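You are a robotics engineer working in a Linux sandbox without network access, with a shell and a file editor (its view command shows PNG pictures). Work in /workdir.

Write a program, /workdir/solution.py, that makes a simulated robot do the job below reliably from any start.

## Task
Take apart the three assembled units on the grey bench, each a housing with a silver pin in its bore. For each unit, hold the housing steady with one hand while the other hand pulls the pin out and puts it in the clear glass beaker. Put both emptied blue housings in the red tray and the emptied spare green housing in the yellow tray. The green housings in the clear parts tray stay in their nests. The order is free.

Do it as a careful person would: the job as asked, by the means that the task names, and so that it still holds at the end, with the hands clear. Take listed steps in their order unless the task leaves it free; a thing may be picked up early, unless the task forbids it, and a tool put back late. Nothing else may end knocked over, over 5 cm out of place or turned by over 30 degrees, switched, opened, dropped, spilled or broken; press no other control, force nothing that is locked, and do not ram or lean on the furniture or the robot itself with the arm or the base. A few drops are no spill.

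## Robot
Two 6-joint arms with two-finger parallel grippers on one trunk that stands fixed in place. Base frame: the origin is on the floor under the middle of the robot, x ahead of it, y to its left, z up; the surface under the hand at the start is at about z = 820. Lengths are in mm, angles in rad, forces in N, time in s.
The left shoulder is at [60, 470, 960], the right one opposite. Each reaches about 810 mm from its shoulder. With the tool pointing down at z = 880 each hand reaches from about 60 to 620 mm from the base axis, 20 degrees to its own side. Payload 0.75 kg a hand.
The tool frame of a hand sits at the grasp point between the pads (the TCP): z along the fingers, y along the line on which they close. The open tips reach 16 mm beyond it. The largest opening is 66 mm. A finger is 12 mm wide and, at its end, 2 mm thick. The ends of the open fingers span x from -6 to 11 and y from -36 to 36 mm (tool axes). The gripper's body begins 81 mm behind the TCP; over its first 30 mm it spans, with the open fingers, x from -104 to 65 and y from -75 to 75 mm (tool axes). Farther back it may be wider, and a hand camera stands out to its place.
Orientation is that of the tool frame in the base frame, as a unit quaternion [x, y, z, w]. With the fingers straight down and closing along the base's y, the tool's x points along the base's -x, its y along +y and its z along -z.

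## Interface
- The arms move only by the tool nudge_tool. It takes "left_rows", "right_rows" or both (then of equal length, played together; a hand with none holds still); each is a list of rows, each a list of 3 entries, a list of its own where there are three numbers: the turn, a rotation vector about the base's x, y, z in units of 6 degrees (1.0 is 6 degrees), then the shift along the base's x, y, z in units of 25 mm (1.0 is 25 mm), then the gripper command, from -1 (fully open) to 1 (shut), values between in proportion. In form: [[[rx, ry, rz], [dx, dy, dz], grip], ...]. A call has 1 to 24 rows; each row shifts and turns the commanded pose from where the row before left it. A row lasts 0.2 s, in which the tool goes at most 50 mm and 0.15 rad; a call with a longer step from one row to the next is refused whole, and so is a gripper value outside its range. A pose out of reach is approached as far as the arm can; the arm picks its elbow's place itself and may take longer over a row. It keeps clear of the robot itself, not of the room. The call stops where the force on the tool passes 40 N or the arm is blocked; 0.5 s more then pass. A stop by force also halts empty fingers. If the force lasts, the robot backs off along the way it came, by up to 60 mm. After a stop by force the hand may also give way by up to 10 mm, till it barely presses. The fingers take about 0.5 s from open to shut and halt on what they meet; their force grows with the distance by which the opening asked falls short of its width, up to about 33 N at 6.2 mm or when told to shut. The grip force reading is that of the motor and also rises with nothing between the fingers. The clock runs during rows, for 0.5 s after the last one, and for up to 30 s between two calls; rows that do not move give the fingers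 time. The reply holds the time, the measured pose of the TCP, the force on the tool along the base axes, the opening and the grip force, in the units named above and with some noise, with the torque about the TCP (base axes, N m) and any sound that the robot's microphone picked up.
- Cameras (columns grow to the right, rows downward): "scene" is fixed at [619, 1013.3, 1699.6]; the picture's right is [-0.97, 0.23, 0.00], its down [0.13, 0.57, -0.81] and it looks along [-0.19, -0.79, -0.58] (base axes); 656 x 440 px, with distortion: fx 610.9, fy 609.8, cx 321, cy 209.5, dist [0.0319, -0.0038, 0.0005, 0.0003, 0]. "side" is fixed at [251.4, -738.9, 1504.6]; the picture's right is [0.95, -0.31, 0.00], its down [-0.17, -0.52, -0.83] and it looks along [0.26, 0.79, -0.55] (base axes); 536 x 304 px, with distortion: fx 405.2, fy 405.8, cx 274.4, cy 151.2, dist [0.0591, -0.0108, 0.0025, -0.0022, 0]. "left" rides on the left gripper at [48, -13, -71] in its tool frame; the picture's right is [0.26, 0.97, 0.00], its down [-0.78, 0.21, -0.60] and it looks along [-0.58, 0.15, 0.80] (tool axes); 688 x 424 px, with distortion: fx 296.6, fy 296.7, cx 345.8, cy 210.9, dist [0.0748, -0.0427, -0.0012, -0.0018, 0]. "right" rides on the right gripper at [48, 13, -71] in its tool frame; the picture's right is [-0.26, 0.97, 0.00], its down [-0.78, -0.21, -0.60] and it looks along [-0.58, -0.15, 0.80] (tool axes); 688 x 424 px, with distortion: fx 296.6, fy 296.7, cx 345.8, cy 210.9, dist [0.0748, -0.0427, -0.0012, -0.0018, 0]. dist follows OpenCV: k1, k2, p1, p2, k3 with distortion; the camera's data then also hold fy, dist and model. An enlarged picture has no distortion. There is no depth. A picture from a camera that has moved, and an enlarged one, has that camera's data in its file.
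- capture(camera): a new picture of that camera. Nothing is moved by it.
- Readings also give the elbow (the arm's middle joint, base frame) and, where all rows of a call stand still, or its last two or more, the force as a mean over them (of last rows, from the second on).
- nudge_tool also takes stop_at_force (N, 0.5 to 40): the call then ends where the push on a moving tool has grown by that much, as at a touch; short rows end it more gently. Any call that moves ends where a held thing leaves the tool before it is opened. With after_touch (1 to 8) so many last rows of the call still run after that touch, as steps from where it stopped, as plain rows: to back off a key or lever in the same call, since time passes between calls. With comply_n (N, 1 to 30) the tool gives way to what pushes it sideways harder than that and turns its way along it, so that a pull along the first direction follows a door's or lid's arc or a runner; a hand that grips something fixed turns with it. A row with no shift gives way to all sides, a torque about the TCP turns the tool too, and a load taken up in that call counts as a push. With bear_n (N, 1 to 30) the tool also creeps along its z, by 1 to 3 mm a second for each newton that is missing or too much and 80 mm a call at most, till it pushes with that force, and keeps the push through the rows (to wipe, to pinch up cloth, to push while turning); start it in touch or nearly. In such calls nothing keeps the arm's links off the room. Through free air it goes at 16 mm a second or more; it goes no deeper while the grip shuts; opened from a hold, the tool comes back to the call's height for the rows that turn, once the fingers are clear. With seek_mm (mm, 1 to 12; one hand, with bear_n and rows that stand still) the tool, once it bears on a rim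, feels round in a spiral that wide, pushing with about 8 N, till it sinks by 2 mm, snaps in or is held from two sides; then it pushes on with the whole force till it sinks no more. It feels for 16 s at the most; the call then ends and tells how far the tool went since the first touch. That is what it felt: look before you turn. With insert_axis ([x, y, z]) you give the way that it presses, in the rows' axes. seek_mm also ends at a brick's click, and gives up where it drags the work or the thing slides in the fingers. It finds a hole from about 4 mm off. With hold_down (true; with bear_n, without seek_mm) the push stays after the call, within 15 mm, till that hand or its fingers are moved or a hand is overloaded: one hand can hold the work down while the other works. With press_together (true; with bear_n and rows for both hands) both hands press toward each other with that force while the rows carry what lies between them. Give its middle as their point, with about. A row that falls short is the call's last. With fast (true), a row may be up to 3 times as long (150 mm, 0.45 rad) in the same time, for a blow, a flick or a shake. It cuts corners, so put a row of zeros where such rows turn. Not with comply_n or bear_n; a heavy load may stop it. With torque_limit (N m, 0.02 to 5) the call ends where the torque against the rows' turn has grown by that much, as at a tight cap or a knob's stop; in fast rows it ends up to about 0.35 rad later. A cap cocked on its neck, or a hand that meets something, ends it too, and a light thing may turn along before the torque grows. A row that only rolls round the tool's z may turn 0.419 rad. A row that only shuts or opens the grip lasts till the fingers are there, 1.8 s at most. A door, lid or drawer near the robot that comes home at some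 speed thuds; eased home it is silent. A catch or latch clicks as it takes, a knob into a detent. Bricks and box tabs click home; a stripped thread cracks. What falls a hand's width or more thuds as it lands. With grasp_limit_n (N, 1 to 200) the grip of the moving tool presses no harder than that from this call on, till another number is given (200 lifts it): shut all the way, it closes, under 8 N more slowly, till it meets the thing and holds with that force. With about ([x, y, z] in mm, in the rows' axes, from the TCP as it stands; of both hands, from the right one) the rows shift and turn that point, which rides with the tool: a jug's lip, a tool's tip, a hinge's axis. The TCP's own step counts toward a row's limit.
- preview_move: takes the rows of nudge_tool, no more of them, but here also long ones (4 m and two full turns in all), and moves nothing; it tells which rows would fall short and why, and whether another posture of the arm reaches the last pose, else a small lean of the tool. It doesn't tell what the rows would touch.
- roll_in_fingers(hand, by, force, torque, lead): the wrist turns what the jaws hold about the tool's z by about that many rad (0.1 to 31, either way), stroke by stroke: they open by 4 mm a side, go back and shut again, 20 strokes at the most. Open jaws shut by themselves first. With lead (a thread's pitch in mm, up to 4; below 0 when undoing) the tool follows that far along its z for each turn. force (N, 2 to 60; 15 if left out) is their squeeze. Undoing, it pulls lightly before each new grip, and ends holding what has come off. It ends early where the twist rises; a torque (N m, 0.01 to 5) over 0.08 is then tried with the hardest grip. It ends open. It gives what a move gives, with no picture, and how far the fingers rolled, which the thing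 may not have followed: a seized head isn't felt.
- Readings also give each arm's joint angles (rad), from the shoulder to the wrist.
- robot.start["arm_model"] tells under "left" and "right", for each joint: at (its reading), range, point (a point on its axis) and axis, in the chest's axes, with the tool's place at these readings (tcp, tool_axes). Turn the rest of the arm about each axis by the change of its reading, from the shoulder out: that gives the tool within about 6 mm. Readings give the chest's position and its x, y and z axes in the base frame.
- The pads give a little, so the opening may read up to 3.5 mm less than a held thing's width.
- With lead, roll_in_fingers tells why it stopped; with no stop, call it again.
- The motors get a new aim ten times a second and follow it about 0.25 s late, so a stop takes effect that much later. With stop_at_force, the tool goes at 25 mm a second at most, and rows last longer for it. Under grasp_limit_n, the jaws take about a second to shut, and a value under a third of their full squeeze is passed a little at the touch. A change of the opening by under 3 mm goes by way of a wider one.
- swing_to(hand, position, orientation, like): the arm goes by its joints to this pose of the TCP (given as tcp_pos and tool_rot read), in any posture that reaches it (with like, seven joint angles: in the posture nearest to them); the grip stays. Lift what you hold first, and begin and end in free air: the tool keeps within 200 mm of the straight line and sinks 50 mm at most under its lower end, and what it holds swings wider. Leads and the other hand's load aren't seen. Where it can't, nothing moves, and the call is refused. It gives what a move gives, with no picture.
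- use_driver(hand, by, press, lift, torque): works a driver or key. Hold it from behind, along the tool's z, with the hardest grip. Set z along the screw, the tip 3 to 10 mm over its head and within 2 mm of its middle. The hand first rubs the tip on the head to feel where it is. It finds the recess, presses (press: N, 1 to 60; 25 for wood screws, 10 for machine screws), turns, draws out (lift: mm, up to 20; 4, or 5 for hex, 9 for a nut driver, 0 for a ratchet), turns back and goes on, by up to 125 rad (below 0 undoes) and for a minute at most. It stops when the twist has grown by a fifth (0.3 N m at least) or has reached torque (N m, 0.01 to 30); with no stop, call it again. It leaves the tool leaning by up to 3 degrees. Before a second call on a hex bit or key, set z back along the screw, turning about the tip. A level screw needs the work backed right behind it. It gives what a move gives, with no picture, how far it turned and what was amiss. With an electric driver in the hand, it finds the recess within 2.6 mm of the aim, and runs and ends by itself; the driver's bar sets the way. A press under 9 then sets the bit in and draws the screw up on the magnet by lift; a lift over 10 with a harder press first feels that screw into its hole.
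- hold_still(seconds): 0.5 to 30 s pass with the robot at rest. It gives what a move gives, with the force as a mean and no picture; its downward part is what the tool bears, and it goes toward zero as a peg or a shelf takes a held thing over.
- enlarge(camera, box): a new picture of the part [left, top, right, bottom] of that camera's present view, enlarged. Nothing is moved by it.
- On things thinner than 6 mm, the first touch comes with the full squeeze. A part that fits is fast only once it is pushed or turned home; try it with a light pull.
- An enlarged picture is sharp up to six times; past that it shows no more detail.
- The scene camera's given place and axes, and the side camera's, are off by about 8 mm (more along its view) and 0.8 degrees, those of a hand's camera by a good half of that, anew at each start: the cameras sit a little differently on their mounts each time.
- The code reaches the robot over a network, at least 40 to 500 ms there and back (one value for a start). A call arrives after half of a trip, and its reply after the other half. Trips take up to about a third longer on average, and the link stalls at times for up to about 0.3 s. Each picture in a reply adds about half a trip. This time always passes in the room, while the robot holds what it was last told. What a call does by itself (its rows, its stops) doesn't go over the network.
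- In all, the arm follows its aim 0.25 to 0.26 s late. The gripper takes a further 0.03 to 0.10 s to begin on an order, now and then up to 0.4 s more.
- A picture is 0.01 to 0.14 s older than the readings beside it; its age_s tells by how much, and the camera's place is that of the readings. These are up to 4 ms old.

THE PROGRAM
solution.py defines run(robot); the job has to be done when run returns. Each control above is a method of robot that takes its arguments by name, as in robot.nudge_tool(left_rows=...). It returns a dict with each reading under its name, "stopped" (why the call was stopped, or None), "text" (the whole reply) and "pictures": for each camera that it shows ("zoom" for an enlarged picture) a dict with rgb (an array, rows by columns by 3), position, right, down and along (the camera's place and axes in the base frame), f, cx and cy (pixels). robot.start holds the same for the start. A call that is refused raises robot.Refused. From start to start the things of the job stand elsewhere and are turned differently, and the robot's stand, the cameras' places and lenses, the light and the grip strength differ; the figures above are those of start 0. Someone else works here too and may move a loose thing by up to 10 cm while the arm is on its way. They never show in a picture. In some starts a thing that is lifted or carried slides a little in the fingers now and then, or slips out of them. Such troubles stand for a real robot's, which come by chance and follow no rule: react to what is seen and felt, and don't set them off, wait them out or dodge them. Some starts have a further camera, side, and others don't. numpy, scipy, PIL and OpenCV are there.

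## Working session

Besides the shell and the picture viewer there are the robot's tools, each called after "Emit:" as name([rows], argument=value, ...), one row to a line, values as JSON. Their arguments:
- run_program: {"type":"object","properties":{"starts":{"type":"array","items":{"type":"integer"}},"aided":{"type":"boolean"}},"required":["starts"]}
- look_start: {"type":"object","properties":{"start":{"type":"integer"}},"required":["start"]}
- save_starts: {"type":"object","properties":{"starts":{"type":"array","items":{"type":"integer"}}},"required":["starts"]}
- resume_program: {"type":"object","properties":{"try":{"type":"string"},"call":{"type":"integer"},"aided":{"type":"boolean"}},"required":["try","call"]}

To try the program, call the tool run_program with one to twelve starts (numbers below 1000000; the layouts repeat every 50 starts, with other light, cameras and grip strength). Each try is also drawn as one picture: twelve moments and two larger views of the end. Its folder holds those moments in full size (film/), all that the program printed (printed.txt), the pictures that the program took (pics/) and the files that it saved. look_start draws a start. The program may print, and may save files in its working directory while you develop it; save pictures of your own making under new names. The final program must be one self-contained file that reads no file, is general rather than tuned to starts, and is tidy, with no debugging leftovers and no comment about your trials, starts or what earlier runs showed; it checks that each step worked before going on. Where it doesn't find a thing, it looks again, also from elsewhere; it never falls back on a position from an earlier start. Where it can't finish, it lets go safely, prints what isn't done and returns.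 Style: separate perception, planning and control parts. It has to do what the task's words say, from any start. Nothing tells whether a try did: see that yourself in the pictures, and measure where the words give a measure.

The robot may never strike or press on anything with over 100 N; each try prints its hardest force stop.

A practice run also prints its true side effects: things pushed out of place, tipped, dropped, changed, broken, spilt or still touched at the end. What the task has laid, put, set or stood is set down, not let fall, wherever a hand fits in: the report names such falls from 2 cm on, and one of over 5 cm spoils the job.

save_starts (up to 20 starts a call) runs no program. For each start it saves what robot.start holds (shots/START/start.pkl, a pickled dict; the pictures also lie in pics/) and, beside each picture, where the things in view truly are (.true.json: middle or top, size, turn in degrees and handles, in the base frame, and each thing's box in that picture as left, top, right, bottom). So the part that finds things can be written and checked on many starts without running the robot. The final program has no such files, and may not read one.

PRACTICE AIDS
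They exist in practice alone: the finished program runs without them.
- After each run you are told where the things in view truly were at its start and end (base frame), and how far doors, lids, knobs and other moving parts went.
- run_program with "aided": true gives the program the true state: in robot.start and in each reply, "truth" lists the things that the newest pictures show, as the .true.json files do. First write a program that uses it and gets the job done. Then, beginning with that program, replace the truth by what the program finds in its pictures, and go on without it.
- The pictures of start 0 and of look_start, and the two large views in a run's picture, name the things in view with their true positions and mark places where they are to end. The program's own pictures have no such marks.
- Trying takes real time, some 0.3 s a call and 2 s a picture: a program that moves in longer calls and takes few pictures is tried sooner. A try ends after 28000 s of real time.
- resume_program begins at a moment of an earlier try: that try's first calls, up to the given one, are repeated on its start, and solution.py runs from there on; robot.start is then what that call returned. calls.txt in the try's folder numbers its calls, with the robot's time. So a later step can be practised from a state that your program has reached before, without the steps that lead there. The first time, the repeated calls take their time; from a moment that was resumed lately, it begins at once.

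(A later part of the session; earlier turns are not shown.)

```bash
cd /workdir && cat src/f_drive.py src/g_task.py
```

```text
# ======================================================================================
# Control: single motions
# ======================================================================================

ROW_SHIFT, ROW_TURN, ROWS_PER_CALL = 25.0, 6.0, 24  # a row's units, and the most rows in a call
LONGEST_SHIFT, LONGEST_TURN = 45.0, 7.5
MOST_TRIM = 0.5  # of a joint's aim; it bounds the push of a hand that is blocked


def give(arm, posture):
    """How far weight takes each joint past its aim, and the play that friction leaves it either way."""
    levers = arm.linkage.levers(posture)
    return (np.array([0, 2.3, 1.0, 5.8, 3.3, 0]) * levers,
            np.array([0.19, 0.59, 0.31, 0.21, 0.28, 0.28]) + np.array([0, 1.06, 0.56, 0, 0, 0]) * np.abs(levers))


class Driver:
    """Moves the arms and takes pictures, and keeps the world up to date with both."""

    def __init__(self, robot, world):
        self.robot, self.world = robot, world
        self.read(robot.start)
        self.grip, self.aim, self.trim, self.trail, self.stated_mount = {}, {}, {}, {}, {}
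        for name, arm in world.arms.items():
            self.grip[arm] = -1.0
            self.aim[arm] = arm.linkage.tool(arm.posture - give(arm, arm.posture)[0])  # the commanded pose
            self.trim[arm] = np.zeros(6)  # what the joints have lately needed beyond their give
            self.trail[arm] = []  # the poses by which the hand came in among the things
            camera = View(robot.start["pictures"][name], arm).stated
            arm.mount = self.stated_mount[arm] = arm.pose.inverse() @ camera

    def read(self, reply):
        for name, arm in self.world.arms.items():
            tool = Pose(np.array(reply[name + "_tcp_pos"], float),
                        Rotation.from_quat(reply[name + "_tool_rot"]).as_matrix())
            self.world.arm_moved(arm, arm.linkage.posture(tool))
            arm.opening = reply[name + "_grip_width"]
        return reply

    def send(self, arm, aims):
        """Take the arm's aim through these poses."""
        steps = []
        for start, end in zip([self.aim[arm]] + aims, aims):
            change = start.change_to(end)
            parts = int(max(length(change[:3]) / LONGEST_TURN, length(change[3:]) / LONGEST_SHIFT)) + 1
            steps += [change / parts] * parts
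        for first in range(0, len(steps), ROWS_PER_CALL):
            batch = steps[first:first + ROWS_PER_CALL]
            rows = [[(step[:3] / ROW_TURN).tolist(), (step[3:] / ROW_SHIFT).tolist(), self.grip[arm]]
                    for step in batch]
            try:
                reply = self.read(self.robot.nudge_tool(**{arm.name + "_rows": rows}))
            except self.robot.Refused as refusal:
                raise Setback(f"the {arm.name} arm refused a move: {refusal}") from refusal
            if reply["stopped"]:
                self.aim[arm], self.trim[arm] = arm.linkage.tool(arm.posture), np.zeros(6)
                raise Setback(f"the {arm.name} arm was {reply['stopped']}")
            self.aim[arm] = functools.reduce(Pose.varied, batch, self.aim[arm])

    def play(self, arm, postures):
        """Pass through postures, taking up each joint's play where it changes direction."""
        previous, (sag, play) = arm.posture, give(arm, arm.posture)
        lead = np.clip(arm.linkage.posture(self.aim[arm]) + sag - self.trim[arm] - previous, -play, play)
        self.trim[arm] *= np.exp(-np.abs(postures[-1] - previous).max() / 40)
        aims = []
        for posture in postures:
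            sag, play = give(arm, posture)
            lead = np.clip(lead + 15 * (posture - previous), -play, play)
            aims.append(arm.linkage.tool(posture - sag + self.trim[arm] + lead))
            previous = posture
        self.send(arm, aims)

    def fly(self, arm, postures):
        """Move through free air, where any miss shows that the aim is not quite where it is reckoned."""
        self.play(arm, postures)
        miss = arm.linkage.tool(postures[-1]).change_to(arm.linkage.tool(arm.posture))
        self.aim[arm] = self.aim[arm].varied(miss * (0.3 if length(miss[3:]) < 6 else 0.8))

    def go(self, arm, pose, within=None, step=12.0, tries=5):
        """Move the tool along a straight line, then close the gap that friction has left.

        Returns what remains of the gap at the fingertips.
        """
        for _ in range(1 + tries if within else 1):
            postures = straight(arm, [arm.pose, pose], step)
            if not all(allowed(posture, spare=0) for posture in postures):
                raise Setback(f"the {arm.name} arm cannot follow its path")
            self.play(arm, postures)
            self.trim[arm] = np.clip(self.trim[arm] + (postures[-1] - arm.posture) / 2, -MOST_TRIM, MOST_TRIM)
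            miss = length(arm.pose.place(TIPS) - pose.place(TIPS))
            if within and miss < within and length(turn_between(arm.pose.R, pose.R)) < within:
                break
        return miss

    def advance(self, arm, pose, within, step=8.0):
        """Go in among the things, and remember the way back."""
        self.trail[arm].append(arm.pose)
        if self.go(arm, pose, within, step) > within + 4:
            raise Setback(f"the {arm.name} hand did not get to its place")

    def retreat(self, arm):
        while self.trail[arm]:
            self.go(arm, self.trail[arm].pop(), within=6.0, step=10.0, tries=3)

    def relax(self, arm):
        """Stop pressing on what the hand touches."""
        self.trim[arm] = np.zeros(6)
        self.send(arm, [arm.linkage.tool(arm.posture - give(arm, arm.posture)[0])])

    def touch_down(self, arm, depth):
        """Lower the hand onto what is less than this depth below."""
        self.go(arm, arm.pose.shifted(-depth * UP), step=4.0)
        self.relax(arm)

    def aim_opening(self, arm, opening):
        """Set the opening that the fingers take during the next move."""
        self.grip[arm] = 1 - 2 * opening / FULL_OPENING

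    def set_opening(self, arm, opening):
        """Open or shut the fingers; return the width at which they came to rest."""
        self.aim_opening(arm, opening)
        self.send(arm, [self.aim[arm]])
        return arm.opening

    def picture(self, name):
        """A new view from a hand's camera or a fixed one."""
        picture = self.robot.capture(camera=name)["pictures"][name]
        if name not in SIDES:
            return View(picture, self.world.cameras[name])
        arm = self.world.arms[name]
        view = View(picture, arm)
        view.posture = arm.linkage.posture(view.stated @ self.stated_mount[arm].inverse())
        self.world.arm_moved(arm, view.posture)
        arm.hide_fingers(view)
        return view

    def close_up(self, name, point, reach):
        """An enlarged view from a fixed camera of what lies within reach of a point."""
        camera = self.world.cameras[name]
        size = camera.overview.size
        half = size / size[1] * min(reach * camera.overview.scale_at(point), size[1] / 2)
        middle = np.clip(camera.overview.pixels(point), half, size - half)
        corners = [int(value) for value in np.r_[middle - half, middle + half]]
        return View(self.robot.enlarge(camera=name, box=corners)["pictures"]["zoom"], camera)

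    def look(self, name):
        view = self.picture(name)
        self.world.observe(view)
        return view


# ======================================================================================
# Control: the steps of the job
# ======================================================================================

# The left hand's fingertips, heading and tilt for looking round; the right hand mirrors them.
LOOKOUTS = (((330, 120, 1000), -20, 0), ((330, -20, 990), -65, 20), ((380, 260, 990), -85, 25))
LOOKOUT_SHIFTS = ((0, 0, 0), (45, 35, 15), (-30, -35, 30))  # each survey looks from elsewhere
MOST_SETBACKS = 14


def grips(arm, width):
    """Whether the fingers rest on something this wide; their pads give a little."""
    return width - 4.5 < arm.opening < width + 3


class Job:
    def __init__(self, robot):
        self.world = World(robot.start)
        self.driver = Driver(robot, self.world)
        self.arms = list(self.world.arms.values())
        self.surveys = 0
        self.blocked = []  # the spots in the beaker at which the pin in hand has not gone down

    # ---- Getting about and looking ----

    def travel(self, arm, pose):
        self.driver.fly(arm, route(self.world, arm, arm.posture_for(pose)))

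    def park(self, arm):
        self.driver.retreat(arm)
        if np.abs(arm.posture - parked(arm)).max() > 8:
            self.driver.fly(arm, route(self.world, arm, parked(arm)))

    def look_round(self, arm):
        self.park(self.world.other(arm))
        views, shift = [], LOOKOUT_SHIFTS[self.surveys % len(LOOKOUT_SHIFTS)]
        for tips, heading, tilt in LOOKOUTS:
            self.travel(arm, hand_pose(np.add(tips, shift) * [1, arm.side, 1], heading * arm.side, tilt, TIPS))
            views.append(self.driver.picture(arm.name))
        self.park(arm)
        return views

    def survey(self):
        """Look at the bench with all cameras; the first survey also measures the hand cameras' mounts."""
        world = self.world
        own_views = {arm: self.look_round(arm) for arm in self.arms if not arm.load}
        views = [self.driver.look(name) for name in world.cameras]
        for arm, own in own_views.items():
            if not self.surveys:
                arm.mount, _ = fit_mount(own, arm.mount)
            present = arm.posture
            for view in own:
                world.arm_moved(arm, view.posture)
                world.observe(view)
            world.arm_moved(arm, present)
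            views += own
        world.find_beaker(views)
        self.surveys += 1
        if world.row is None and world.all_of(*TRAY_FOR):
            world.row = np.mean([unit.pose.p[:2] for unit in world.all_of(*TRAY_FOR)], 0)

    def look_into_beaker(self):
        """Find where the pins stand in the beaker; False if it is not where it was."""
        for beaker, name in itertools.product(self.world.all_of("beaker"), self.world.cameras):
            view = self.driver.close_up(name, beaker.pose.p + 55 * UP, 85)
            self.world.follow_beaker(view, beaker)
            if beaker.measured_in is view:
                self.world.follow_dropped(view)
                return True
        return False

    def take_stock(self):
        """Notice what has been moved, and search for what the fixed cameras do not show."""
        world = self.world
        if self.surveys:
            for arm in self.arms:
                self.park(arm)
            views = [self.driver.look(name) for name in world.cameras]
            needed = world.all_of(*TRAY_FOR.values()) + world.waiting()
            if self.look_into_beaker() and all(thing.seen_in in views for thing in needed):
                return
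        for _ in LOOKOUT_SHIFTS:
            self.survey()
            if not world.missing() or self.surveys > len(LOOKOUT_SHIFTS):
                break
        self.look_into_beaker()

    def confirm(self, arm, thing, planned, closely=True, asides=(0,)):
        """Look at a thing with a hand's camera, if need be from further places beside this one.

        It must still be where the plan has it.
        """
        start, room = arm.pose, Room(self.world, arm, beside_other=True)
        for aside in asides:
            pose = start.shifted(aside * start.R[:, 1] + abs(aside) / 4 * UP)
            if aside and room.cost([start, pose], arm.opening, 10.0, arm.load and load_skin(arm.load)) == np.inf:
                continue
            if aside:
                self.driver.go(arm, pose)
            view = self.driver.look(arm.name)
            change = planned.change_to(thing.footing)
            if length(change[3:]) > 14 or length(change[:3]) > 8:
                raise Setback(f"the {thing} has been moved")
            if aside:
                self.driver.go(arm, start)
            if (thing.measured_in if closely else thing.seen_in) is view:
                return
        raise Setback(f"the {arm.name} hand's camera does not show the {thing}")

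    # ---- Gripping and letting go ----

    def reach_for(self, reach, thing, held=False):
        arm, planned = reach.arm, thing.footing
        hover, near, grasp = reach.stops
        self.driver.aim_opening(arm, reach.opening)
        self.travel(arm, planned @ hover)
        self.confirm(arm, thing, planned, asides=(0, 30, -30))
        self.driver.advance(arm, thing.footing @ near, within=3.0, step=12.0)
        if held:
            self.driver.look(arm.name)
        else:
            self.confirm(arm, thing, planned, closely=False)
        self.driver.advance(arm, thing.footing @ grasp, within=1.5)

    def shut_on(self, arm, width, what):
        self.driver.set_opening(arm, 0)
        if not grips(arm, width):
            raise Setback(f"the {arm.name} hand missed the {what}")

    def let_go(self, arm):
        """Open a hand that carries nothing, and take it out the way it came."""
        if not arm.load and self.driver.grip[arm] == 1:
            self.driver.set_opening(arm, min(FULL_OPENING, max(arm.opening + 20, PIN_OPENING)))
        self.driver.retreat(arm)

    def check_load(self, arm):
        if not grips(arm, arm.load.width):
            load, arm.load = arm.load, None
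            if load.housing:
                load.housing.carried = False
            raise Setback(f"the {arm.name} hand lost its load")

    # ---- Taking a unit apart ----

    def slide(self, parting):
        unit, arm = parting.unit, parting.slide.arm
        self.reach_for(parting.slide, unit)
        self.shut_on(arm, 2 * BOSS_RADIUS[unit.kind], "housing")
        grip = arm.pose.inverse() @ unit.footing
        try:
            self.driver.go(arm, parting.footing @ grip.inverse(), within=2.0, step=6.0)
        finally:
            slid = arm.pose @ grip
            self.world.put(unit, standing(*slid.p[:2], slid.yaw), NUDGED)
            self.driver.trail[arm] = [unit.footing @ stop for stop in parting.slide.stops[:-1]]
        self.let_go(arm)
        self.driver.look(arm.name)

    def hold(self, reach, unit):
        self.reach_for(reach, unit)
        self.driver.touch_down(reach.arm, 4.5)
        self.world.estimator.loosen(unit, NUDGED)
        self.shut_on(reach.arm, FLANGE_WIDTH, "flange")

    def pull(self, reach, unit):
        arm = reach.arm
        self.reach_for(reach, unit, held=True)
        self.shut_on(arm, 2 * PIN_RADIUS, "pin")
        grasp, lifted, away = (unit.footing @ pose for pose in [reach.stops[-1]] + reach.exits)
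        self.driver.go(arm, arm.pose.shifted(lifted.p - grasp.p), within=5.0, step=5.0)
        unit.with_pin, arm.load, self.blocked = False, Load(unit.kind, reach.stops[-1].inverse()), []
        self.driver.trail[arm] = [away]
        self.driver.retreat(arm)
        self.check_load(arm)

    def drop(self, reach):
        arm, beaker = reach.arm, self.world.the("beaker")
        look, above, inside, down = reach.stops
        planned, foot = beaker.footing, (down @ arm.load.grip).p

        def centre():
            return standing(*beaker.pose.p[:2])

        self.travel(arm, centre() @ look)
        self.check_load(arm)
        self.confirm(arm, beaker, planned, asides=(55 * arm.side, -55 * arm.side, 0))
        self.driver.advance(arm, centre() @ above, within=3.0, step=12.0)
        self.driver.look(arm.name)
        self.driver.advance(arm, centre() @ inside, within=2.0)
        self.driver.trail[arm].append(arm.pose)
        self.driver.go(arm, centre() @ down, within=2.0, step=5.0, tries=1)
        self.check_load(arm)
        if arm.pose.p[2] > (centre() @ down).p[2] + 5:
            self.driver.relax(arm)
            self.blocked.append(bearing(foot))
            if len(self.blocked) < 3:
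                raise Setback("the pin meets another in the beaker")
        self.driver.set_opening(arm, reach.opening)
        self.world.dropped.append(DroppedPin(arm.load.colour, 0.8 * foot[:2]))
        arm.load = None
        self.world.estimator.loosen(beaker, JOLTED)
        self.driver.retreat(arm)
        self.driver.look(arm.name)

    def plan_drop(self, arm, beside_other=False):
        spots = free_spots(self.world, self.blocked)
        return plan_drop(self.world, arm, arm.load.colour, arm.load.grip, spots, beside_other)

    def take_apart(self):
        parting = PartingPlanner(self.world, free_spots(self.world)).next()
        if not parting:
            raise Setback("no unit can be reached with both hands")
        if parting.slide:
            self.slide(parting)
            return
        holder, puller = parting.hold.arm, parting.pull.arm
        self.hold(parting.hold, parting.unit)
        self.pull(parting.pull, parting.unit)
        dropping = self.plan_drop(puller, beside_other=True)
        if dropping:
            self.drop(dropping)
        self.park(puller)
        self.let_go(holder)
        self.driver.look(holder.name)

    # ---- Clearing a housing away ----

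    def pick_up(self, housing):
        pick = plan_pick_up(self.world, housing)
        if not pick:
            raise Setback(f"a {housing} cannot be taken to its tray")
        arm = pick.arm
        self.reach_for(pick, housing)
        self.shut_on(arm, 2 * BOSS_RADIUS[housing.kind], "housing")
        housing.carried, arm.load = True, Load(housing.kind, pick.stops[-1].inverse(), housing)
        self.driver.trail[arm] = [arm.pose.shifted(65 * UP)]
        self.driver.retreat(arm)
        self.check_load(arm)
        self.set_down(arm)

    def set_down(self, arm):
        housing, tray = arm.load.housing, self.world.the(TRAY_FOR[arm.load.colour])
        placing, planned = plan_set_down(self.world, arm, housing, arm.load.grip), tray.footing
        if not placing:
            raise Setback(f"the {arm.name} hand cannot reach the {tray}")
        look, above, down = placing.stops
        self.travel(arm, planned @ look)
        self.check_load(arm)
        self.confirm(arm, tray, planned, closely=False, asides=(0, 30, -30))
        self.driver.advance(arm, tray.footing @ above, within=4.0, step=12.0)
        self.driver.advance(arm, tray.footing @ down, within=1.5)
        self.check_load(arm)
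        self.driver.set_opening(arm, placing.opening)
        laid, housing.carried, arm.load = arm.pose @ arm.load.grip, False, None
        self.world.put(housing, standing(*laid.p[:2], laid.yaw, tray.pose.p[2] + TRAY_FLOOR), NUDGED)
        self.driver.retreat(arm)
        self.driver.look(arm.name)

    # ---- The whole job ----

    def next_step(self):
        """Do the most pressing thing that is left; False if there is none."""
        loaded, waiting = [arm for arm in self.arms if arm.load], self.world.waiting()
        empty = [housing for housing in waiting if not housing.with_pin]
        if loaded and loaded[0].load.housing:
            self.set_down(loaded[0])
        elif loaded:
            dropping = self.plan_drop(loaded[0])
            if not dropping:
                raise Setback(f"the {loaded[0].name} hand cannot reach the beaker")
            self.drop(dropping)
        elif empty:
            self.pick_up(empty[0])
        elif waiting:
            self.take_apart()
        return bool(loaded or waiting)

    def clear_hands(self):
        for arm in sorted(self.arms, key=lambda arm: -arm.pose.p[2]):
            self.let_go(arm)
            self.park(arm)

    def work(self):
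        setbacks = 0
        while setbacks < MOST_SETBACKS:
            try:
                if self.surveys:
                    self.clear_hands()
                self.take_stock()
                if not self.next_step():
                    break
            except Setback:
                setbacks += 2


def run(robot):
    Job(robot).work()
```

```bash
cd /workdir && cat src/z_dev.py dev/mk.sh dev/tr.sh dev/moves.py dev/det.py dev/show2.py dev/drops.py; ls dev; ls; ls runs 2>/dev/null | tail -30
```

```text
# ---------------- development only ----------------
import pickle, time, traceback
np.set_printoptions(precision=1, suppress=True, linewidth=220)
KIND = {'bearing housing': 'blue', 'spare bearing housing': 'green', 'reject tray': 'red', 'hold tray': 'yellow', 'lab beaker': 'beaker'}
LOG = []
LINES = []
def say(*a):
    LINES.append(f'[{len(LOG)}] ' + ' '.join(str(x) for x in a))
    if VERBOSE: print(LINES[-1], flush=True)
VERBOSE = False
class Tap:
    def __init__(s, robot):
        s.r = robot; s.start = robot.start; s.Refused = robot.Refused
    def __getattr__(s, name):
        def call(**kw):
            try: r = getattr(s.r, name)(**kw)
            except s.Refused as e:
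                LOG.append((name, kw, str(e))); say('REFUSED', e); raise
            e = dict(r); e['pictures'] = {k: dict(p, rgb=cv2.imencode('.png', np.asarray(p['rgb'], np.uint8))[1]) for k, p in r.get('pictures', {}).items()} if name in ('capture', 'enlarge') else {}
            LOG.append((name, kw, e))
            if r.get('stopped'): say('STOP', r['stopped'])
            elif any(w in r.get('text', '') for w in ('sound', 'thud', 'click', 'heard')): say('SOUND', [l for l in r['text'].split('\n') if any(w in l for w in ('sound', 'thud', 'click', 'heard'))])
            return r
        return call
def truth_now():
    for name, kw, e in LOG[::-1]:
        if isinstance(e, dict) and e.get('truth'): return e['truth']
    return []
def vs_truth(thing):
    c = [t for t in truth_now() if KIND.get(t['name']) == thing.kind]
    if not c: return ''
    t = min(c, key=lambda t: length(np.array(t['centre'][:2]) - thing.pose.p[:2]))
    d = thing.pose.p[:2] - t['centre'][:2]
    return f"d{d} y{wrap(thing.pose.yaw - t['yaw'], 180):.0f}" if thing.kind != 'beaker' else f'd{d}'
def wrapm(cls, name, after=None, before=None):
    f = getattr(cls, name)
    def g(*a, **k):
        if before: before(*a, **k)
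        r = f(*a, **k)
        if after: after(r, *a, **k)
        return r
    setattr(cls, name, g)
def camname(view): return getattr(view.camera, 'name', 'fixed')
SNAP = {}
def snap(w, v, *a):
    SNAP[v.index] = dict(things=[(t.kind, t.base.p, t.base.R, t.errors.copy(), t.with_pin, t.carried, w.estimator.slots[t]) for t in w.things], row=w.row, dropped=[(p.colour, p.offset.copy(), p.seen) for p in w.dropped],
        loads={n: (a.load.colour, a.load.grip.p, a.load.grip.R, w.things.index(a.load.housing) if a.load.housing else None) for n, a in w.arms.items() if a.load},
        arms={n: (a.errors.copy(), a.mount.p, a.mount.R, a.posture.copy(), a.opening) for n, a in w.arms.items()},
        cams={n: c.errors.copy() for n, c in w.cameras.items()}, cov=w.estimator.covariance.astype(np.float64).copy())
wrapm(View, '__init__', after=lambda r, v, *a, **k: setattr(v, 'index', len(LOG)))
wrapm(World, 'observe', before=snap, after=lambda r, w, v: say('  see', camname(v), f'#{v.index}', ' | '.join(f'{t.kind}{"" if t.measured_in is v else "?"} {t.pose.p} {vs_truth(t)}' for t in w.things if t.seen_in is v)))
wrapm(World, 'find_beaker', after=lambda r, w, v: say('  beaker', [(t.pose.p, vs_truth(t)) for t in w.all_of('beaker')]))
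wrapm(World, 'put', before=lambda w, t, p, s: say('  put', t.kind, t.pose.p, '->', p.p, round(p.yaw)))
_fit_mount = fit_mount
def fit_mount(views, nominal):
    m, share = _fit_mount(views, nominal); say('  mount', nominal.change_to(m), round(share, 2)); return m, share
def _setback(s, msg):
    Exception.__init__(s, msg); say('SETBACK', msg)
Setback.__init__ = _setback
for _n in [n for n, f in vars(Job).items() if callable(f) and not n.startswith('_') and n not in ('travel', 'park', 'reach_for', 'confirm', 'check_load', 'shut_on', 'next_step', 'let_go', 'look_round', 'clear_hands', 'plan_drop', 'look_into_beaker')]:
    wrapm(Job, _n, before=lambda j, *a, _n=_n, **k: say(_n.upper(), *[getattr(x, 'name', None) or getattr(x, 'kind', None) or getattr(getattr(x, 'arm', None), 'name', '') for x in a], f'cpu {time.process_time():.0f}'))
wrapm(Driver, 'set_opening', after=lambda r, d, arm, o: say('  opening', arm.name, o, '->', r))
GO = [0]
wrapm(Driver, 'go', before=lambda *a, **k: GO.__setitem__(0, len(LOG)), after=lambda r, d, arm, pose, within=None, *a, **k: within and within < 4 and say('  go', arm.name, f'x{len(LOG) - GO[0]} {r:.1f}', arm.pose.place(TIPS) - pose.place(TIPS)))
def true_pins():
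    T = truth_now(); B = [t for t in T if t['name'] == 'lab beaker']
    return [(np.subtract(t['centre'], B[0]['centre'][:2] + [820]).astype(int).tolist(), t['tilt']) for t in T if 'pin' in t['name']] if B else None
wrapm(World, 'follow_dropped', after=lambda r, w, v: w.dropped and say('  pins', [(p.offset.round().tolist(), p.seen) for p in w.dropped], 'true', [p for p in true_pins() or [] if length(p[0][:2]) < 40]))
wrapm(Driver, 'touch_down', before=lambda d, arm, depth: say('  touch from', arm.pose.place(TIPS)), after=lambda r, d, arm, depth: say('  touch to', arm.pose.place(TIPS), 'F', LOG[-2][2][arm.name + '_wrist_force'], LOG[-1][2][arm.name + '_wrist_force']))
_run = run
def run(robot):
    try: _run(Tap(robot))
    except Exception: say('CRASH', traceback.format_exc()); print('CRASH')
    finally:
        if not VERBOSE:
            print('PINS', true_pins())
            print([l for l in LINES if 'SETBACK' in l or 'SOUND' in l])
            start = dict(robot.start)
            pickle.dump((start, LOG, SNAP), open('log.pkl', 'wb')); open('trace.txt', 'w').write('\n'.join(LINES) + '\n')
#!/bin/bash
# mk.sh [final]
cd /workdir
if [ "$1" = final ]; then cat src/[a-y]_*.py > solution.py; else cat src/[a-z]_*.py > solution.py; fi
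python -m py_compile solution.py && rm -rf __pycache__ && wc -l solution.py
#!/bin/bash
# tr.sh run [from] : short trace
awk -v f=${2:-0} '{n=substr($1,2)+0} n>=f || $1 !~ /^\[/' /workdir/runs/$1*/trace.txt | grep -v 'REACH_FOR\|CONFIRM\|~~~\|\^\^\|r = f(\|in g$' | sed -E 's/ \[[-0-9. ]+\] d\[/ [/g; s/  +/ /g; s/\[ /[/g' | cut -c1-${3:-170}
exec(open('/workdir/dev/rep.py').read())
# moves.py run [name-part] : changes of the truth
start,log,snap=load(sys.argv[1]); last={}
for i,(n,k,e) in enumerate(log,1):
    if not isinstance(e,dict): continue
    for t in e.get('truth') or []:
        if 'centre' not in t or t['centre'][0]>740 or not any(x in t['name'] for x in (sys.argv[2:] or ['pin','housing','tray','beaker'])): continue
        key=(tuple(t['centre']),t.get('tilt'))
        if key not in last.setdefault(t['name'],set()):
            if i>1 and len(last[t['name']])>=(2 if t['name'] in('aluminium pin','bearing housing') else 1): print(i,n,t['name'],t['centre'],'yaw',t.get('yaw'),'tilt',t.get('tilt'),t.get('foot_top_z'))
            last[t['name']].add(key)
exec(open('/workdir/dev/rep.py').read())
# det.py run from to
start,log,snap=load(sys.argv[1]); START[0]=start
w=None
for i in range(int(sys.argv[2]),int(sys.argv[3])+1):
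    n,k,e=log[i-1]
    j=max(j for j in snap if j<=i); w,_=restore(start,log,snap,j); w.observe.__func__; 
    s=f'{i} {n[:5]} '
    if n=='nudge_tool':
        c=list(k)[0].split('_')[0]; a=w.arms[c]; rows=k[c+'_rows']
        q=a.linkage.posture(Pose(np.array(e[c+'_tcp_pos']),Rotation.from_quat(e[c+'_tool_rot']).as_matrix())); P=a.pose_at(q)
        s+=f"{c[0]} n{len(rows)} cmd{np.sum([r[1] for r in rows],0)*25} tips{P.place(TIPS)} h{bearing(P.R[:,2]):.0f} t{np.degrees(np.arccos(-P.R[2,2])):.0f} roll{np.degrees(np.arcsin(P.R[2,1])):.0f} w{e[c+'_grip_width']} F{np.array(e[c+'_wrist_force'])}"
    for t in e.get('truth') or []:
        if any(x in t['name'] for x in sys.argv[4:]) and t['centre'][0]<740: s+=f" {t['name'].split()[-1]}{np.array(t['centre'],int)}t{t['tilt']}"
    print(s)
exec(open('/workdir/dev/rep.py').read())
# show2.py cols scale run:idx ...
ims=[]; cache={}
for a in sys.argv[3:]:
    r,idx=a.split(':')
    start,log,snap=load(r); START[0]=start
    for i in map(int,idx.split(',')):
        if i in snap:
            w,v=restore(start,log,snap,i); w.observe(v); ims.append(overlay(w,v))
        elif log[i-1][0] in('capture','enlarge'):
            im=pic(log[i-1][2])['rgb'][...,::-1].copy(); cv2.putText(im,str(i),(3,14),0,0.5,(0,255,255),1); ims.append(im)
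mosaic(ims,int(sys.argv[1]),sc=float(sys.argv[2]))
import pickle,glob,sys,numpy as np
np.set_printoptions(precision=0,suppress=True,linewidth=200)
for d in sorted(sum([glob.glob(f'/workdir/runs/{r}*') for r in sys.argv[1:]],[])):
    try: start,log,snap=pickle.load(open(d+'/log.pkl','rb'))
    except Exception: continue
    import re
    for l in open(d+'/trace.txt'):
        m=re.match(r'\[(\d+)\]   opening (\w+) 29.5',l)
        if not m: continue
        i=int(m[1]); A=log[i-2][2].get('truth'); Z=log[min(i+2,len(log)-1)][2].get('truth')
        if not A: continue
        def rel(T):
            B=[t for t in T if t['name']=='lab beaker']
            if not B: return None,[]
            B=np.array(B[0]['centre']); 
            return B,[(np.array(t['centre'])-[B[0],B[1],820],t['tilt'],t['name'][0]) for t in T if 'pin' in t['name'] and np.hypot(*(np.array(t['centre'])-B)[:2])<36]
        B,P=rel(A); B2,Q=rel(Z)
        if B is None or B2 is None: continue
        f=lambda P:' '.join(f"{n}(r{np.hypot(*p[:2]):.0f} b{np.degrees(np.arctan2(p[1],p[0])):.0f} z{p[2]:.0f} t{t})" for p,t,n in P)
        q=log[i-2][2][m[2]+'_tool_rot']; from scipy.spatial.transform import Rotation as R; z=R.from_quat(q).as_matrix()[:,2]
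        print(d[-11:],i,m[2][0],f'h{np.degrees(np.arctan2(z[1],z[0])):.0f}',f(P),'=>',f(Q),(B2-B)[:2])
cat.py
det.py
drops.py
e1.py
e2.py
e3.py
e4.py
e5.py
e6.py
err.py
err0.py
err2.py
err_1.pkl
f0.png
f1.png
fing.py
fr.py
gmodel.py
inn_017_start1.pkl
inn_017_start2.pkl
jo.py
kin.py
lead.pkl
lead.py
lead2.py
lead3.pkl
lead3.py
lead4.py
lead5.py
lead6.py
lib0.py
load.py
m.png
m1.png
m2.png
m3.png
mk.sh
mos.py
moves.py
old_head.py
old_perc.py
ov.py
p0.txt
p1.txt
reobs.py
rep.py
s_blue0.png
s_blue1.png
s_green0.png
s_green1.png
shape.py
show.py
show2.py
srv0.py
srv1.py
t0.png
t1.png
t2.png
t3.png
t4.png
t5.png
t_cu.py
t_fol.py
t_inn.py
t_inn2.py
t_inn3.py
t_perc.py
t_plan.py
t_rim.py
t_rim2.py
t_sur.py
t_top.py
tr.sh
tray.py
two.py
vis0.py
x_drop.py
xd.sh
dev
lay.py
pics
runs
shots
solution.py
src
start0
003_start11
004_start4
005_start11
006_start1
007_start12
008_start12
009_start12
009_start5
010_start0
010_start3
011_start0
012_start0
013_start0
014_start0
015_start0
016_start0
016_start1
016_start2
016_start3
017_start0
017_start1
017_start2
017_start4
017_start5
017_start6
```

```bash
cd /workdir && cat dev/rep.py dev/t_rim.py dev/t_rim2.py dev/t_top.py dev/t_fol.py dev/t_plan.py dev/t_cu.py
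```

```text
"""replay helpers: exec this after load"""
import glob,pickle,json,sys,time,os
exec(''.join(open(f).read() for f in sorted(glob.glob('/workdir/src/[a-z]_*.py'))))
VERBOSE=True
def load(run):
    d=glob.glob(f'/workdir/runs/{run}*')[0] if not os.path.isdir(run) else run
    r=pickle.load(open(d+'/log.pkl','rb'))
    return (list(r)+[{}])[:3]
def pic(e):
    (k,p),=e['pictures'].items()
    return dict(p,rgb=cv2.imdecode(p['rgb'],1))
class Replay:
    """returns the logged replies in order; extra or missing moves are skipped over"""
    class Refused(Exception): pass
    def __init__(s,start,log): s.start=start; s.log=log; s.i=0
    def __getattr__(s,name):
        def call(**kw):
            if name in('capture','enlarge'):
                while s.log[s.i][0] not in('capture','enlarge'): s.i+=1
            elif s.i>=len(s.log) or s.log[s.i][0]!=name: return dict(s.log[s.i-1][2],stopped=None,pictures={})
            n,k,e=s.log[s.i]; s.i+=1
            return dict(e,pictures={k:dict(p,rgb=cv2.imdecode(p['rgb'],1)) for k,p in e['pictures'].items()})
        return call
def nominal(c):
    S=START[0]; return Pose(np.array(S[c+'_tcp_pos']),Rotation.from_quat(S[c+'_tool_rot']).as_matrix()).inverse()@View(S['pictures'][c],None).stated
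START=[None]
def restore(start,log,snap,index):
    START[0]=start
    S=snap[index]; w=World(start)
    for kind,p,R,err,wp,car,slot in S['things']:
        t=w.add(kind,Pose(p,R)); t.errors=err.copy(); t.with_pin=wp; t.carried=car; w.estimator.slots[t]=slot
    for n,(err,mp,mR,post,op) in S['arms'].items():
        a=w.arms[n]; a.errors=err.copy(); a.mount=Pose(mp,mR); a.posture=post; a.opening=op
    for n,e in S['cams'].items(): w.cameras[n].errors=e.copy()
    w.estimator.covariance=S['cov'].copy(); w.row=S['row']
    LOG[:]=log[:index]
    w.dropped=[DroppedPin(*p) for p in S.get('dropped',[])]
    for n,(col,p,R,k) in S.get('loads',{}).items(): w.arms[n].load=Load(col,Pose(p,R),None if k is None else w.things[k])
    if 'loads' not in S:
        for a in w.arms.values():
            if 22<a.opening<25: a.load=Load('blue',hand_pose(48*UP,0,44).inverse())
    return w,view_at(w,log,index)
def view_at(w,log,index):
    name,kw,e=log[index-1]; c=kw['camera']
    if c in SIDES:
        a=w.arms[c]; v=View(pic(e),a); v.posture=a.linkage.posture(v.stated@nominal(c).inverse()); a.hide_fingers(v)
    else: v=View(pic(e),w.cameras[c])
    v.index=index; return v
def canvas(v,k=1): return cv2.resize(np.clip(v.image,0,255).astype(np.uint8)[...,::-1],None,fx=k,fy=k,interpolation=cv2.INTER_CUBIC).copy()
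def poly(im,px,col,k=1,hull=True):
    px=px[(px>-3000).all(1)]
    if len(px)<3: return
    q=(((px+.5)*k-.5)*16).astype(np.int32)
    cv2.polylines(im,[cv2.convexHull(q) if hull else q],True,col,1,cv2.LINE_AA,4)
def overlay(w,v,k=1,im=None):
    im=canvas(v,k) if im is None else im
    cs,_=cv2.findContours(v.hidden.astype(np.uint8),cv2.RETR_LIST,cv2.CHAIN_APPROX_SIMPLE); cv2.drawContours(im,[(c*k).astype(np.int32) for c in cs],-1,(255,200,0),1)
    for t in w.things:
        col=(255,0,255) if t.seen_in is v else (255,255,255)
        parts=[RIM,circle(BEAKER_RING,BEAKER_FLOOR)] if t.kind=='beaker' else SOLIDS[t.kind]+([PIN_SOLID[t.kind]] if t.with_pin else [])
        for part in parts: poly(im,v.pixels(t.pose.place(part)),col,k)
    cv2.putText(im,str(v.index),(3,14),0,0.5,(0,255,255),1)
    return im
def mosaic(ims,n,out='/workdir/dev/m.png',sc=1):
    ims=[cv2.resize(i,None,fx=sc,fy=sc,interpolation=cv2.INTER_AREA) for i in ims]
    h=max(i.shape[0] for i in ims); w=max(i.shape[1] for i in ims)
    M=np.zeros((h*((len(ims)+n-1)//n),w*n,3),np.uint8)
    for k,i in enumerate(ims): M[k//n*h:k//n*h+i.shape[0],k%n*w:k%n*w+i.shape[1]]=i
    cv2.imwrite(out,M)
exec(open('/workdir/dev/rep.py').read())
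VERBOSE=False
from collections import Counter
C=Counter()
for r in sys.argv[1:]:
    start,log,snap=load(r); START[0]=start; out=[]
    for i in sorted(snap):
        if not any(t[0]=='beaker' for t in snap[i]['things']) or i<18: continue
        w,v=restore(start,log,snap,i); b=w.the('beaker')
        if v.camera in w.arms.values() and v.camera.load: v.camera.hide_load(v)
        vis=np.mean(v.shows(v.pixels(b.pose.place(RIM))))
        if vis<.3: continue
        doubt=w.estimator.doubt(v,b); reach=min(20,2.5*length(doubt[3:])+3); t0=time.time()
        s=sight_rim(v,b.pose,reach,np.r_[2*doubt[:2]+.3,1e-3,2*doubt[3:]+2]); dt=time.time()-t0
        k=log[i-1][1]['camera']; k='hand' if k in SIDES else k
        ch=s and v.pose.R.T@(s.pose.place(94*UP)-b.pose.place(94*UP))
        res='none' if not s else 'disagree' if s.agreement<=.7 else 'ok' if w.estimator.update(b,s) else 'gate'
        C[k,vis>.6,res]+=1
        if res!='ok' and vis>.6: out.append(f'{i}{k[:2]}:{res} v{vis:.1f}'+(f' a{s.agreement:.2f} n{len(s.edge)} {ch}' if s else ''))
    print(r,out)
print(sorted(C.items()))
exec(open('/workdir/dev/rep.py').read())
VERBOSE=False; ims=[]
for a in sys.argv[1:]:
    r,idx=a.split(':'); start,log,snap=load(r); START[0]=start
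    for i in map(int,idx.split(',')):
        w,v=restore(start,log,snap,i); b=w.the('beaker')
        if v.camera in w.arms.values() and v.camera.load: v.camera.hide_load(v)
        doubt=w.estimator.doubt(v,b); reach=min(20,2.5*length(doubt[3:])+3)
        s=sight_rim(v,b.pose,reach,np.r_[2*doubt[:2]+.3,1e-3,2*doubt[3:]+2]); print(a,i,doubt,reach)
        c=v.pixels(b.pose.place(94*UP)); k=380/(100*v.scale_at(b.pose.place(94*UP)))
        M=np.array([[k,0,190-k*c[0]],[0,k,130-k*c[1]]]); im=cv2.warpAffine(canvas(v),M,(380,260),flags=cv2.INTER_CUBIC)
        T=lambda p:(p@M[:,:2].T+M[:,2])
        for p in T(v.pixels(b.pose.place(RIM[::2]))): cv2.circle(im,tuple(p.astype(int).tolist()),1,(255,255,255),-1)
        if s:
            for p in T(v.pixels(v.pose.place(np.c_[s.edge,np.ones(len(s.edge))]*100))): cv2.circle(im,tuple(p.astype(int).tolist()),1,(0,255,0),-1)
        cv2.putText(im,str(i),(3,14),0,0.5,(0,255,255),1); ims.append(im)
mosaic(ims,4)
exec(open('/workdir/dev/rep.py').read())
VERBOSE=False
ims=[]
for r in sys.argv[1:]:
    start,log,snap=load(r); START[0]=start
    for i,(n,k,e) in enumerate(log,1):
        if n!='enlarge': continue
        j=max(j for j in snap if j<=i); w,_=restore(start,log,snap,j); LOG[:]=log[:i]; v=view_at(w,log,i); b=w.the('beaker'); w.follow_beaker(v,b)
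        T=truth_now(); B=[t for t in T if t['name']=='lab beaker'][0]['centre']
        pins=[(np.subtract(t['centre'],B[:2]+[820]),t['tilt']) for t in T if 'pin' in t['name'] and length(np.subtract(t['centre'],B)[:2])<30]
        w.dropped=[DroppedPin('blue' if p[2]>30 else 'green',p[:2]*1.2+3) for p,_ in pins]+[DroppedPin('blue',np.zeros(2))]
        w.follow_dropped(v)
        print(r,i,b.measured_in is v,[(p,t) for p,t in pins],'->',[(p.offset,p.seen) for p in w.dropped])
exec(open('/workdir/dev/rep.py').read())
for a in sys.argv[2:]:
    r,i=a.split(':'); start,log,snap=load(r); w,v=restore(start,log,snap,int(i))
    for thing in w.all_of(*sys.argv[1].split(',')):
        blobs=find_blobs(v,thing.kind)
        corners=v.pose.local(thing.pose.place(np.vstack(SOLIDS[thing.kind]))); corners=corners[corners[:,2]>NEAREST]
        if len(corners)<30: continue
        doubt=w.estimator.doubt(v,thing); error=2*length(doubt[3:])+1
        own=[b for b in blobs if outside_by(silhouette(corners),v.flatten(b.middle))[0]<error/corners[:,2].mean()]
        if not own: print(a,thing.kind,'no own',len(blobs)); continue
        edge=np.vstack([b.edge for b in own]); s=Sighting(v,SOLIDS[thing.kind],edge,thing.pose,thing.occluder); g=s.gaps(); s.refine(2*doubt+.3,(error,error/3,0))
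        print(a,thing.kind,[b.area for b in own],len(edge),f'err {error:.1f} spill {s.spill:.2f} agr {s.agreement:.2f} cov {s.coverage:.2f}',thing.pose.change_to(s.pose),'gaps',np.percentile(g,[5,25,50,75,95,100]))
exec(open('/workdir/dev/load.py').read())
def desc(r,f): 
    g=f@r.stops[-1]; z=g.R[:,2]; return f'{r.arm.name[0].upper()} h{bearing(z):.0f} t{np.degrees(np.arccos(-z[2])):.0f} c{r.cost:.1f}'
for s in eval(sys.argv[1]):
    w=true_world(s); t0=time.time(); free=list(SPOTS); B=w.the('beaker').pose.p
    print(s,'beaker',B[:2],[int(length((B-a.linkage.shoulder)[:2])) for a in w.arms.values()],flush=True)
    sp=lambda c:free
    for it in range(3):
        pp=PartingPlanner(w,free); P=pp.next()
        if not P: print('   STUCK',[(u.kind,u.pose.p[:2]) for u in pp.units],[(k[0],k[1].name,list(v)) for k,v in pp.tilt_costs.items()]); break
        u=P.unit; hold,pull=P.hold,P.pull
        if P.slide: print(f'   slide {u.kind} {u.pose.p[:2]} -> {P.footing.p[:2]} {P.footing.yaw:.0f} {desc(P.slide,u.footing)} {time.time()-t0:.0f}s'); w.put(u,P.footing,NUDGED)
        f=u.footing
        hold.arm.posture=hold.arm.posture_for(f@hold.stops[-1]); hold.arm.opening=48; g=pull.stops[-1].inverse()
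        d2=plan_drop(w,pull.arm,u.kind,g,sp(u.kind),True)
        d=plan_drop(w,pull.arm,u.kind,g,sp(u.kind),False); u.with_pin=False; hold.arm.posture=parked(hold.arm)
        ft=(d.stops[-1]@g).p; spot=min(free,key=lambda k:abs(wrap(k-bearing(ft)))); free.remove(spot)
        line=f'   {u.kind:5s} {f.p[:2]} c{P.cost:.1f} hold {desc(hold,f)} | pull {desc(pull,f)} | drop {desc(d,standing(0,0))} spot {spot} foot {ft[2]:.0f} stay {d2 and round(d2.cost,1)} {time.time()-t0:.0f}s'
        pk=plan_pick_up(w,u)
        if not pk: print(line,' NO PICK'); w.things.remove(u); continue
        g=pk.stops[-1].inverse(); sd=plan_set_down(w,pk.arm,u,g); tf=w.the(TRAY_FOR[u.kind]).footing
        print(line,f'| pick {desc(pk,f)} set {desc(sd,tf)} {(sd.stops[-1]@g).p[:2]} {time.time()-t0:.0f}s',flush=True); w.put(u,tf@sd.stops[-1]@g,NUDGED)
exec(open('/workdir/dev/rep.py').read())
ims=[]
for r in sys.argv[1:]:
    start,log,snap=load(r); START[0]=start
    for i,(n,k,e) in enumerate(log,1):
        if n=='enlarge':
            im=pic(e)['rgb'][...,::-1].copy(); h,w=im.shape[:2]; print(r,i,im.shape,k); im=im[:,w//2-h//2:w//2+h//2].copy(); cv2.putText(im,r+' '+str(i),(3,14),0,0.5,(0,255,255),1); ims.append(im)
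mosaic(ims,4,sc=0.9)
```

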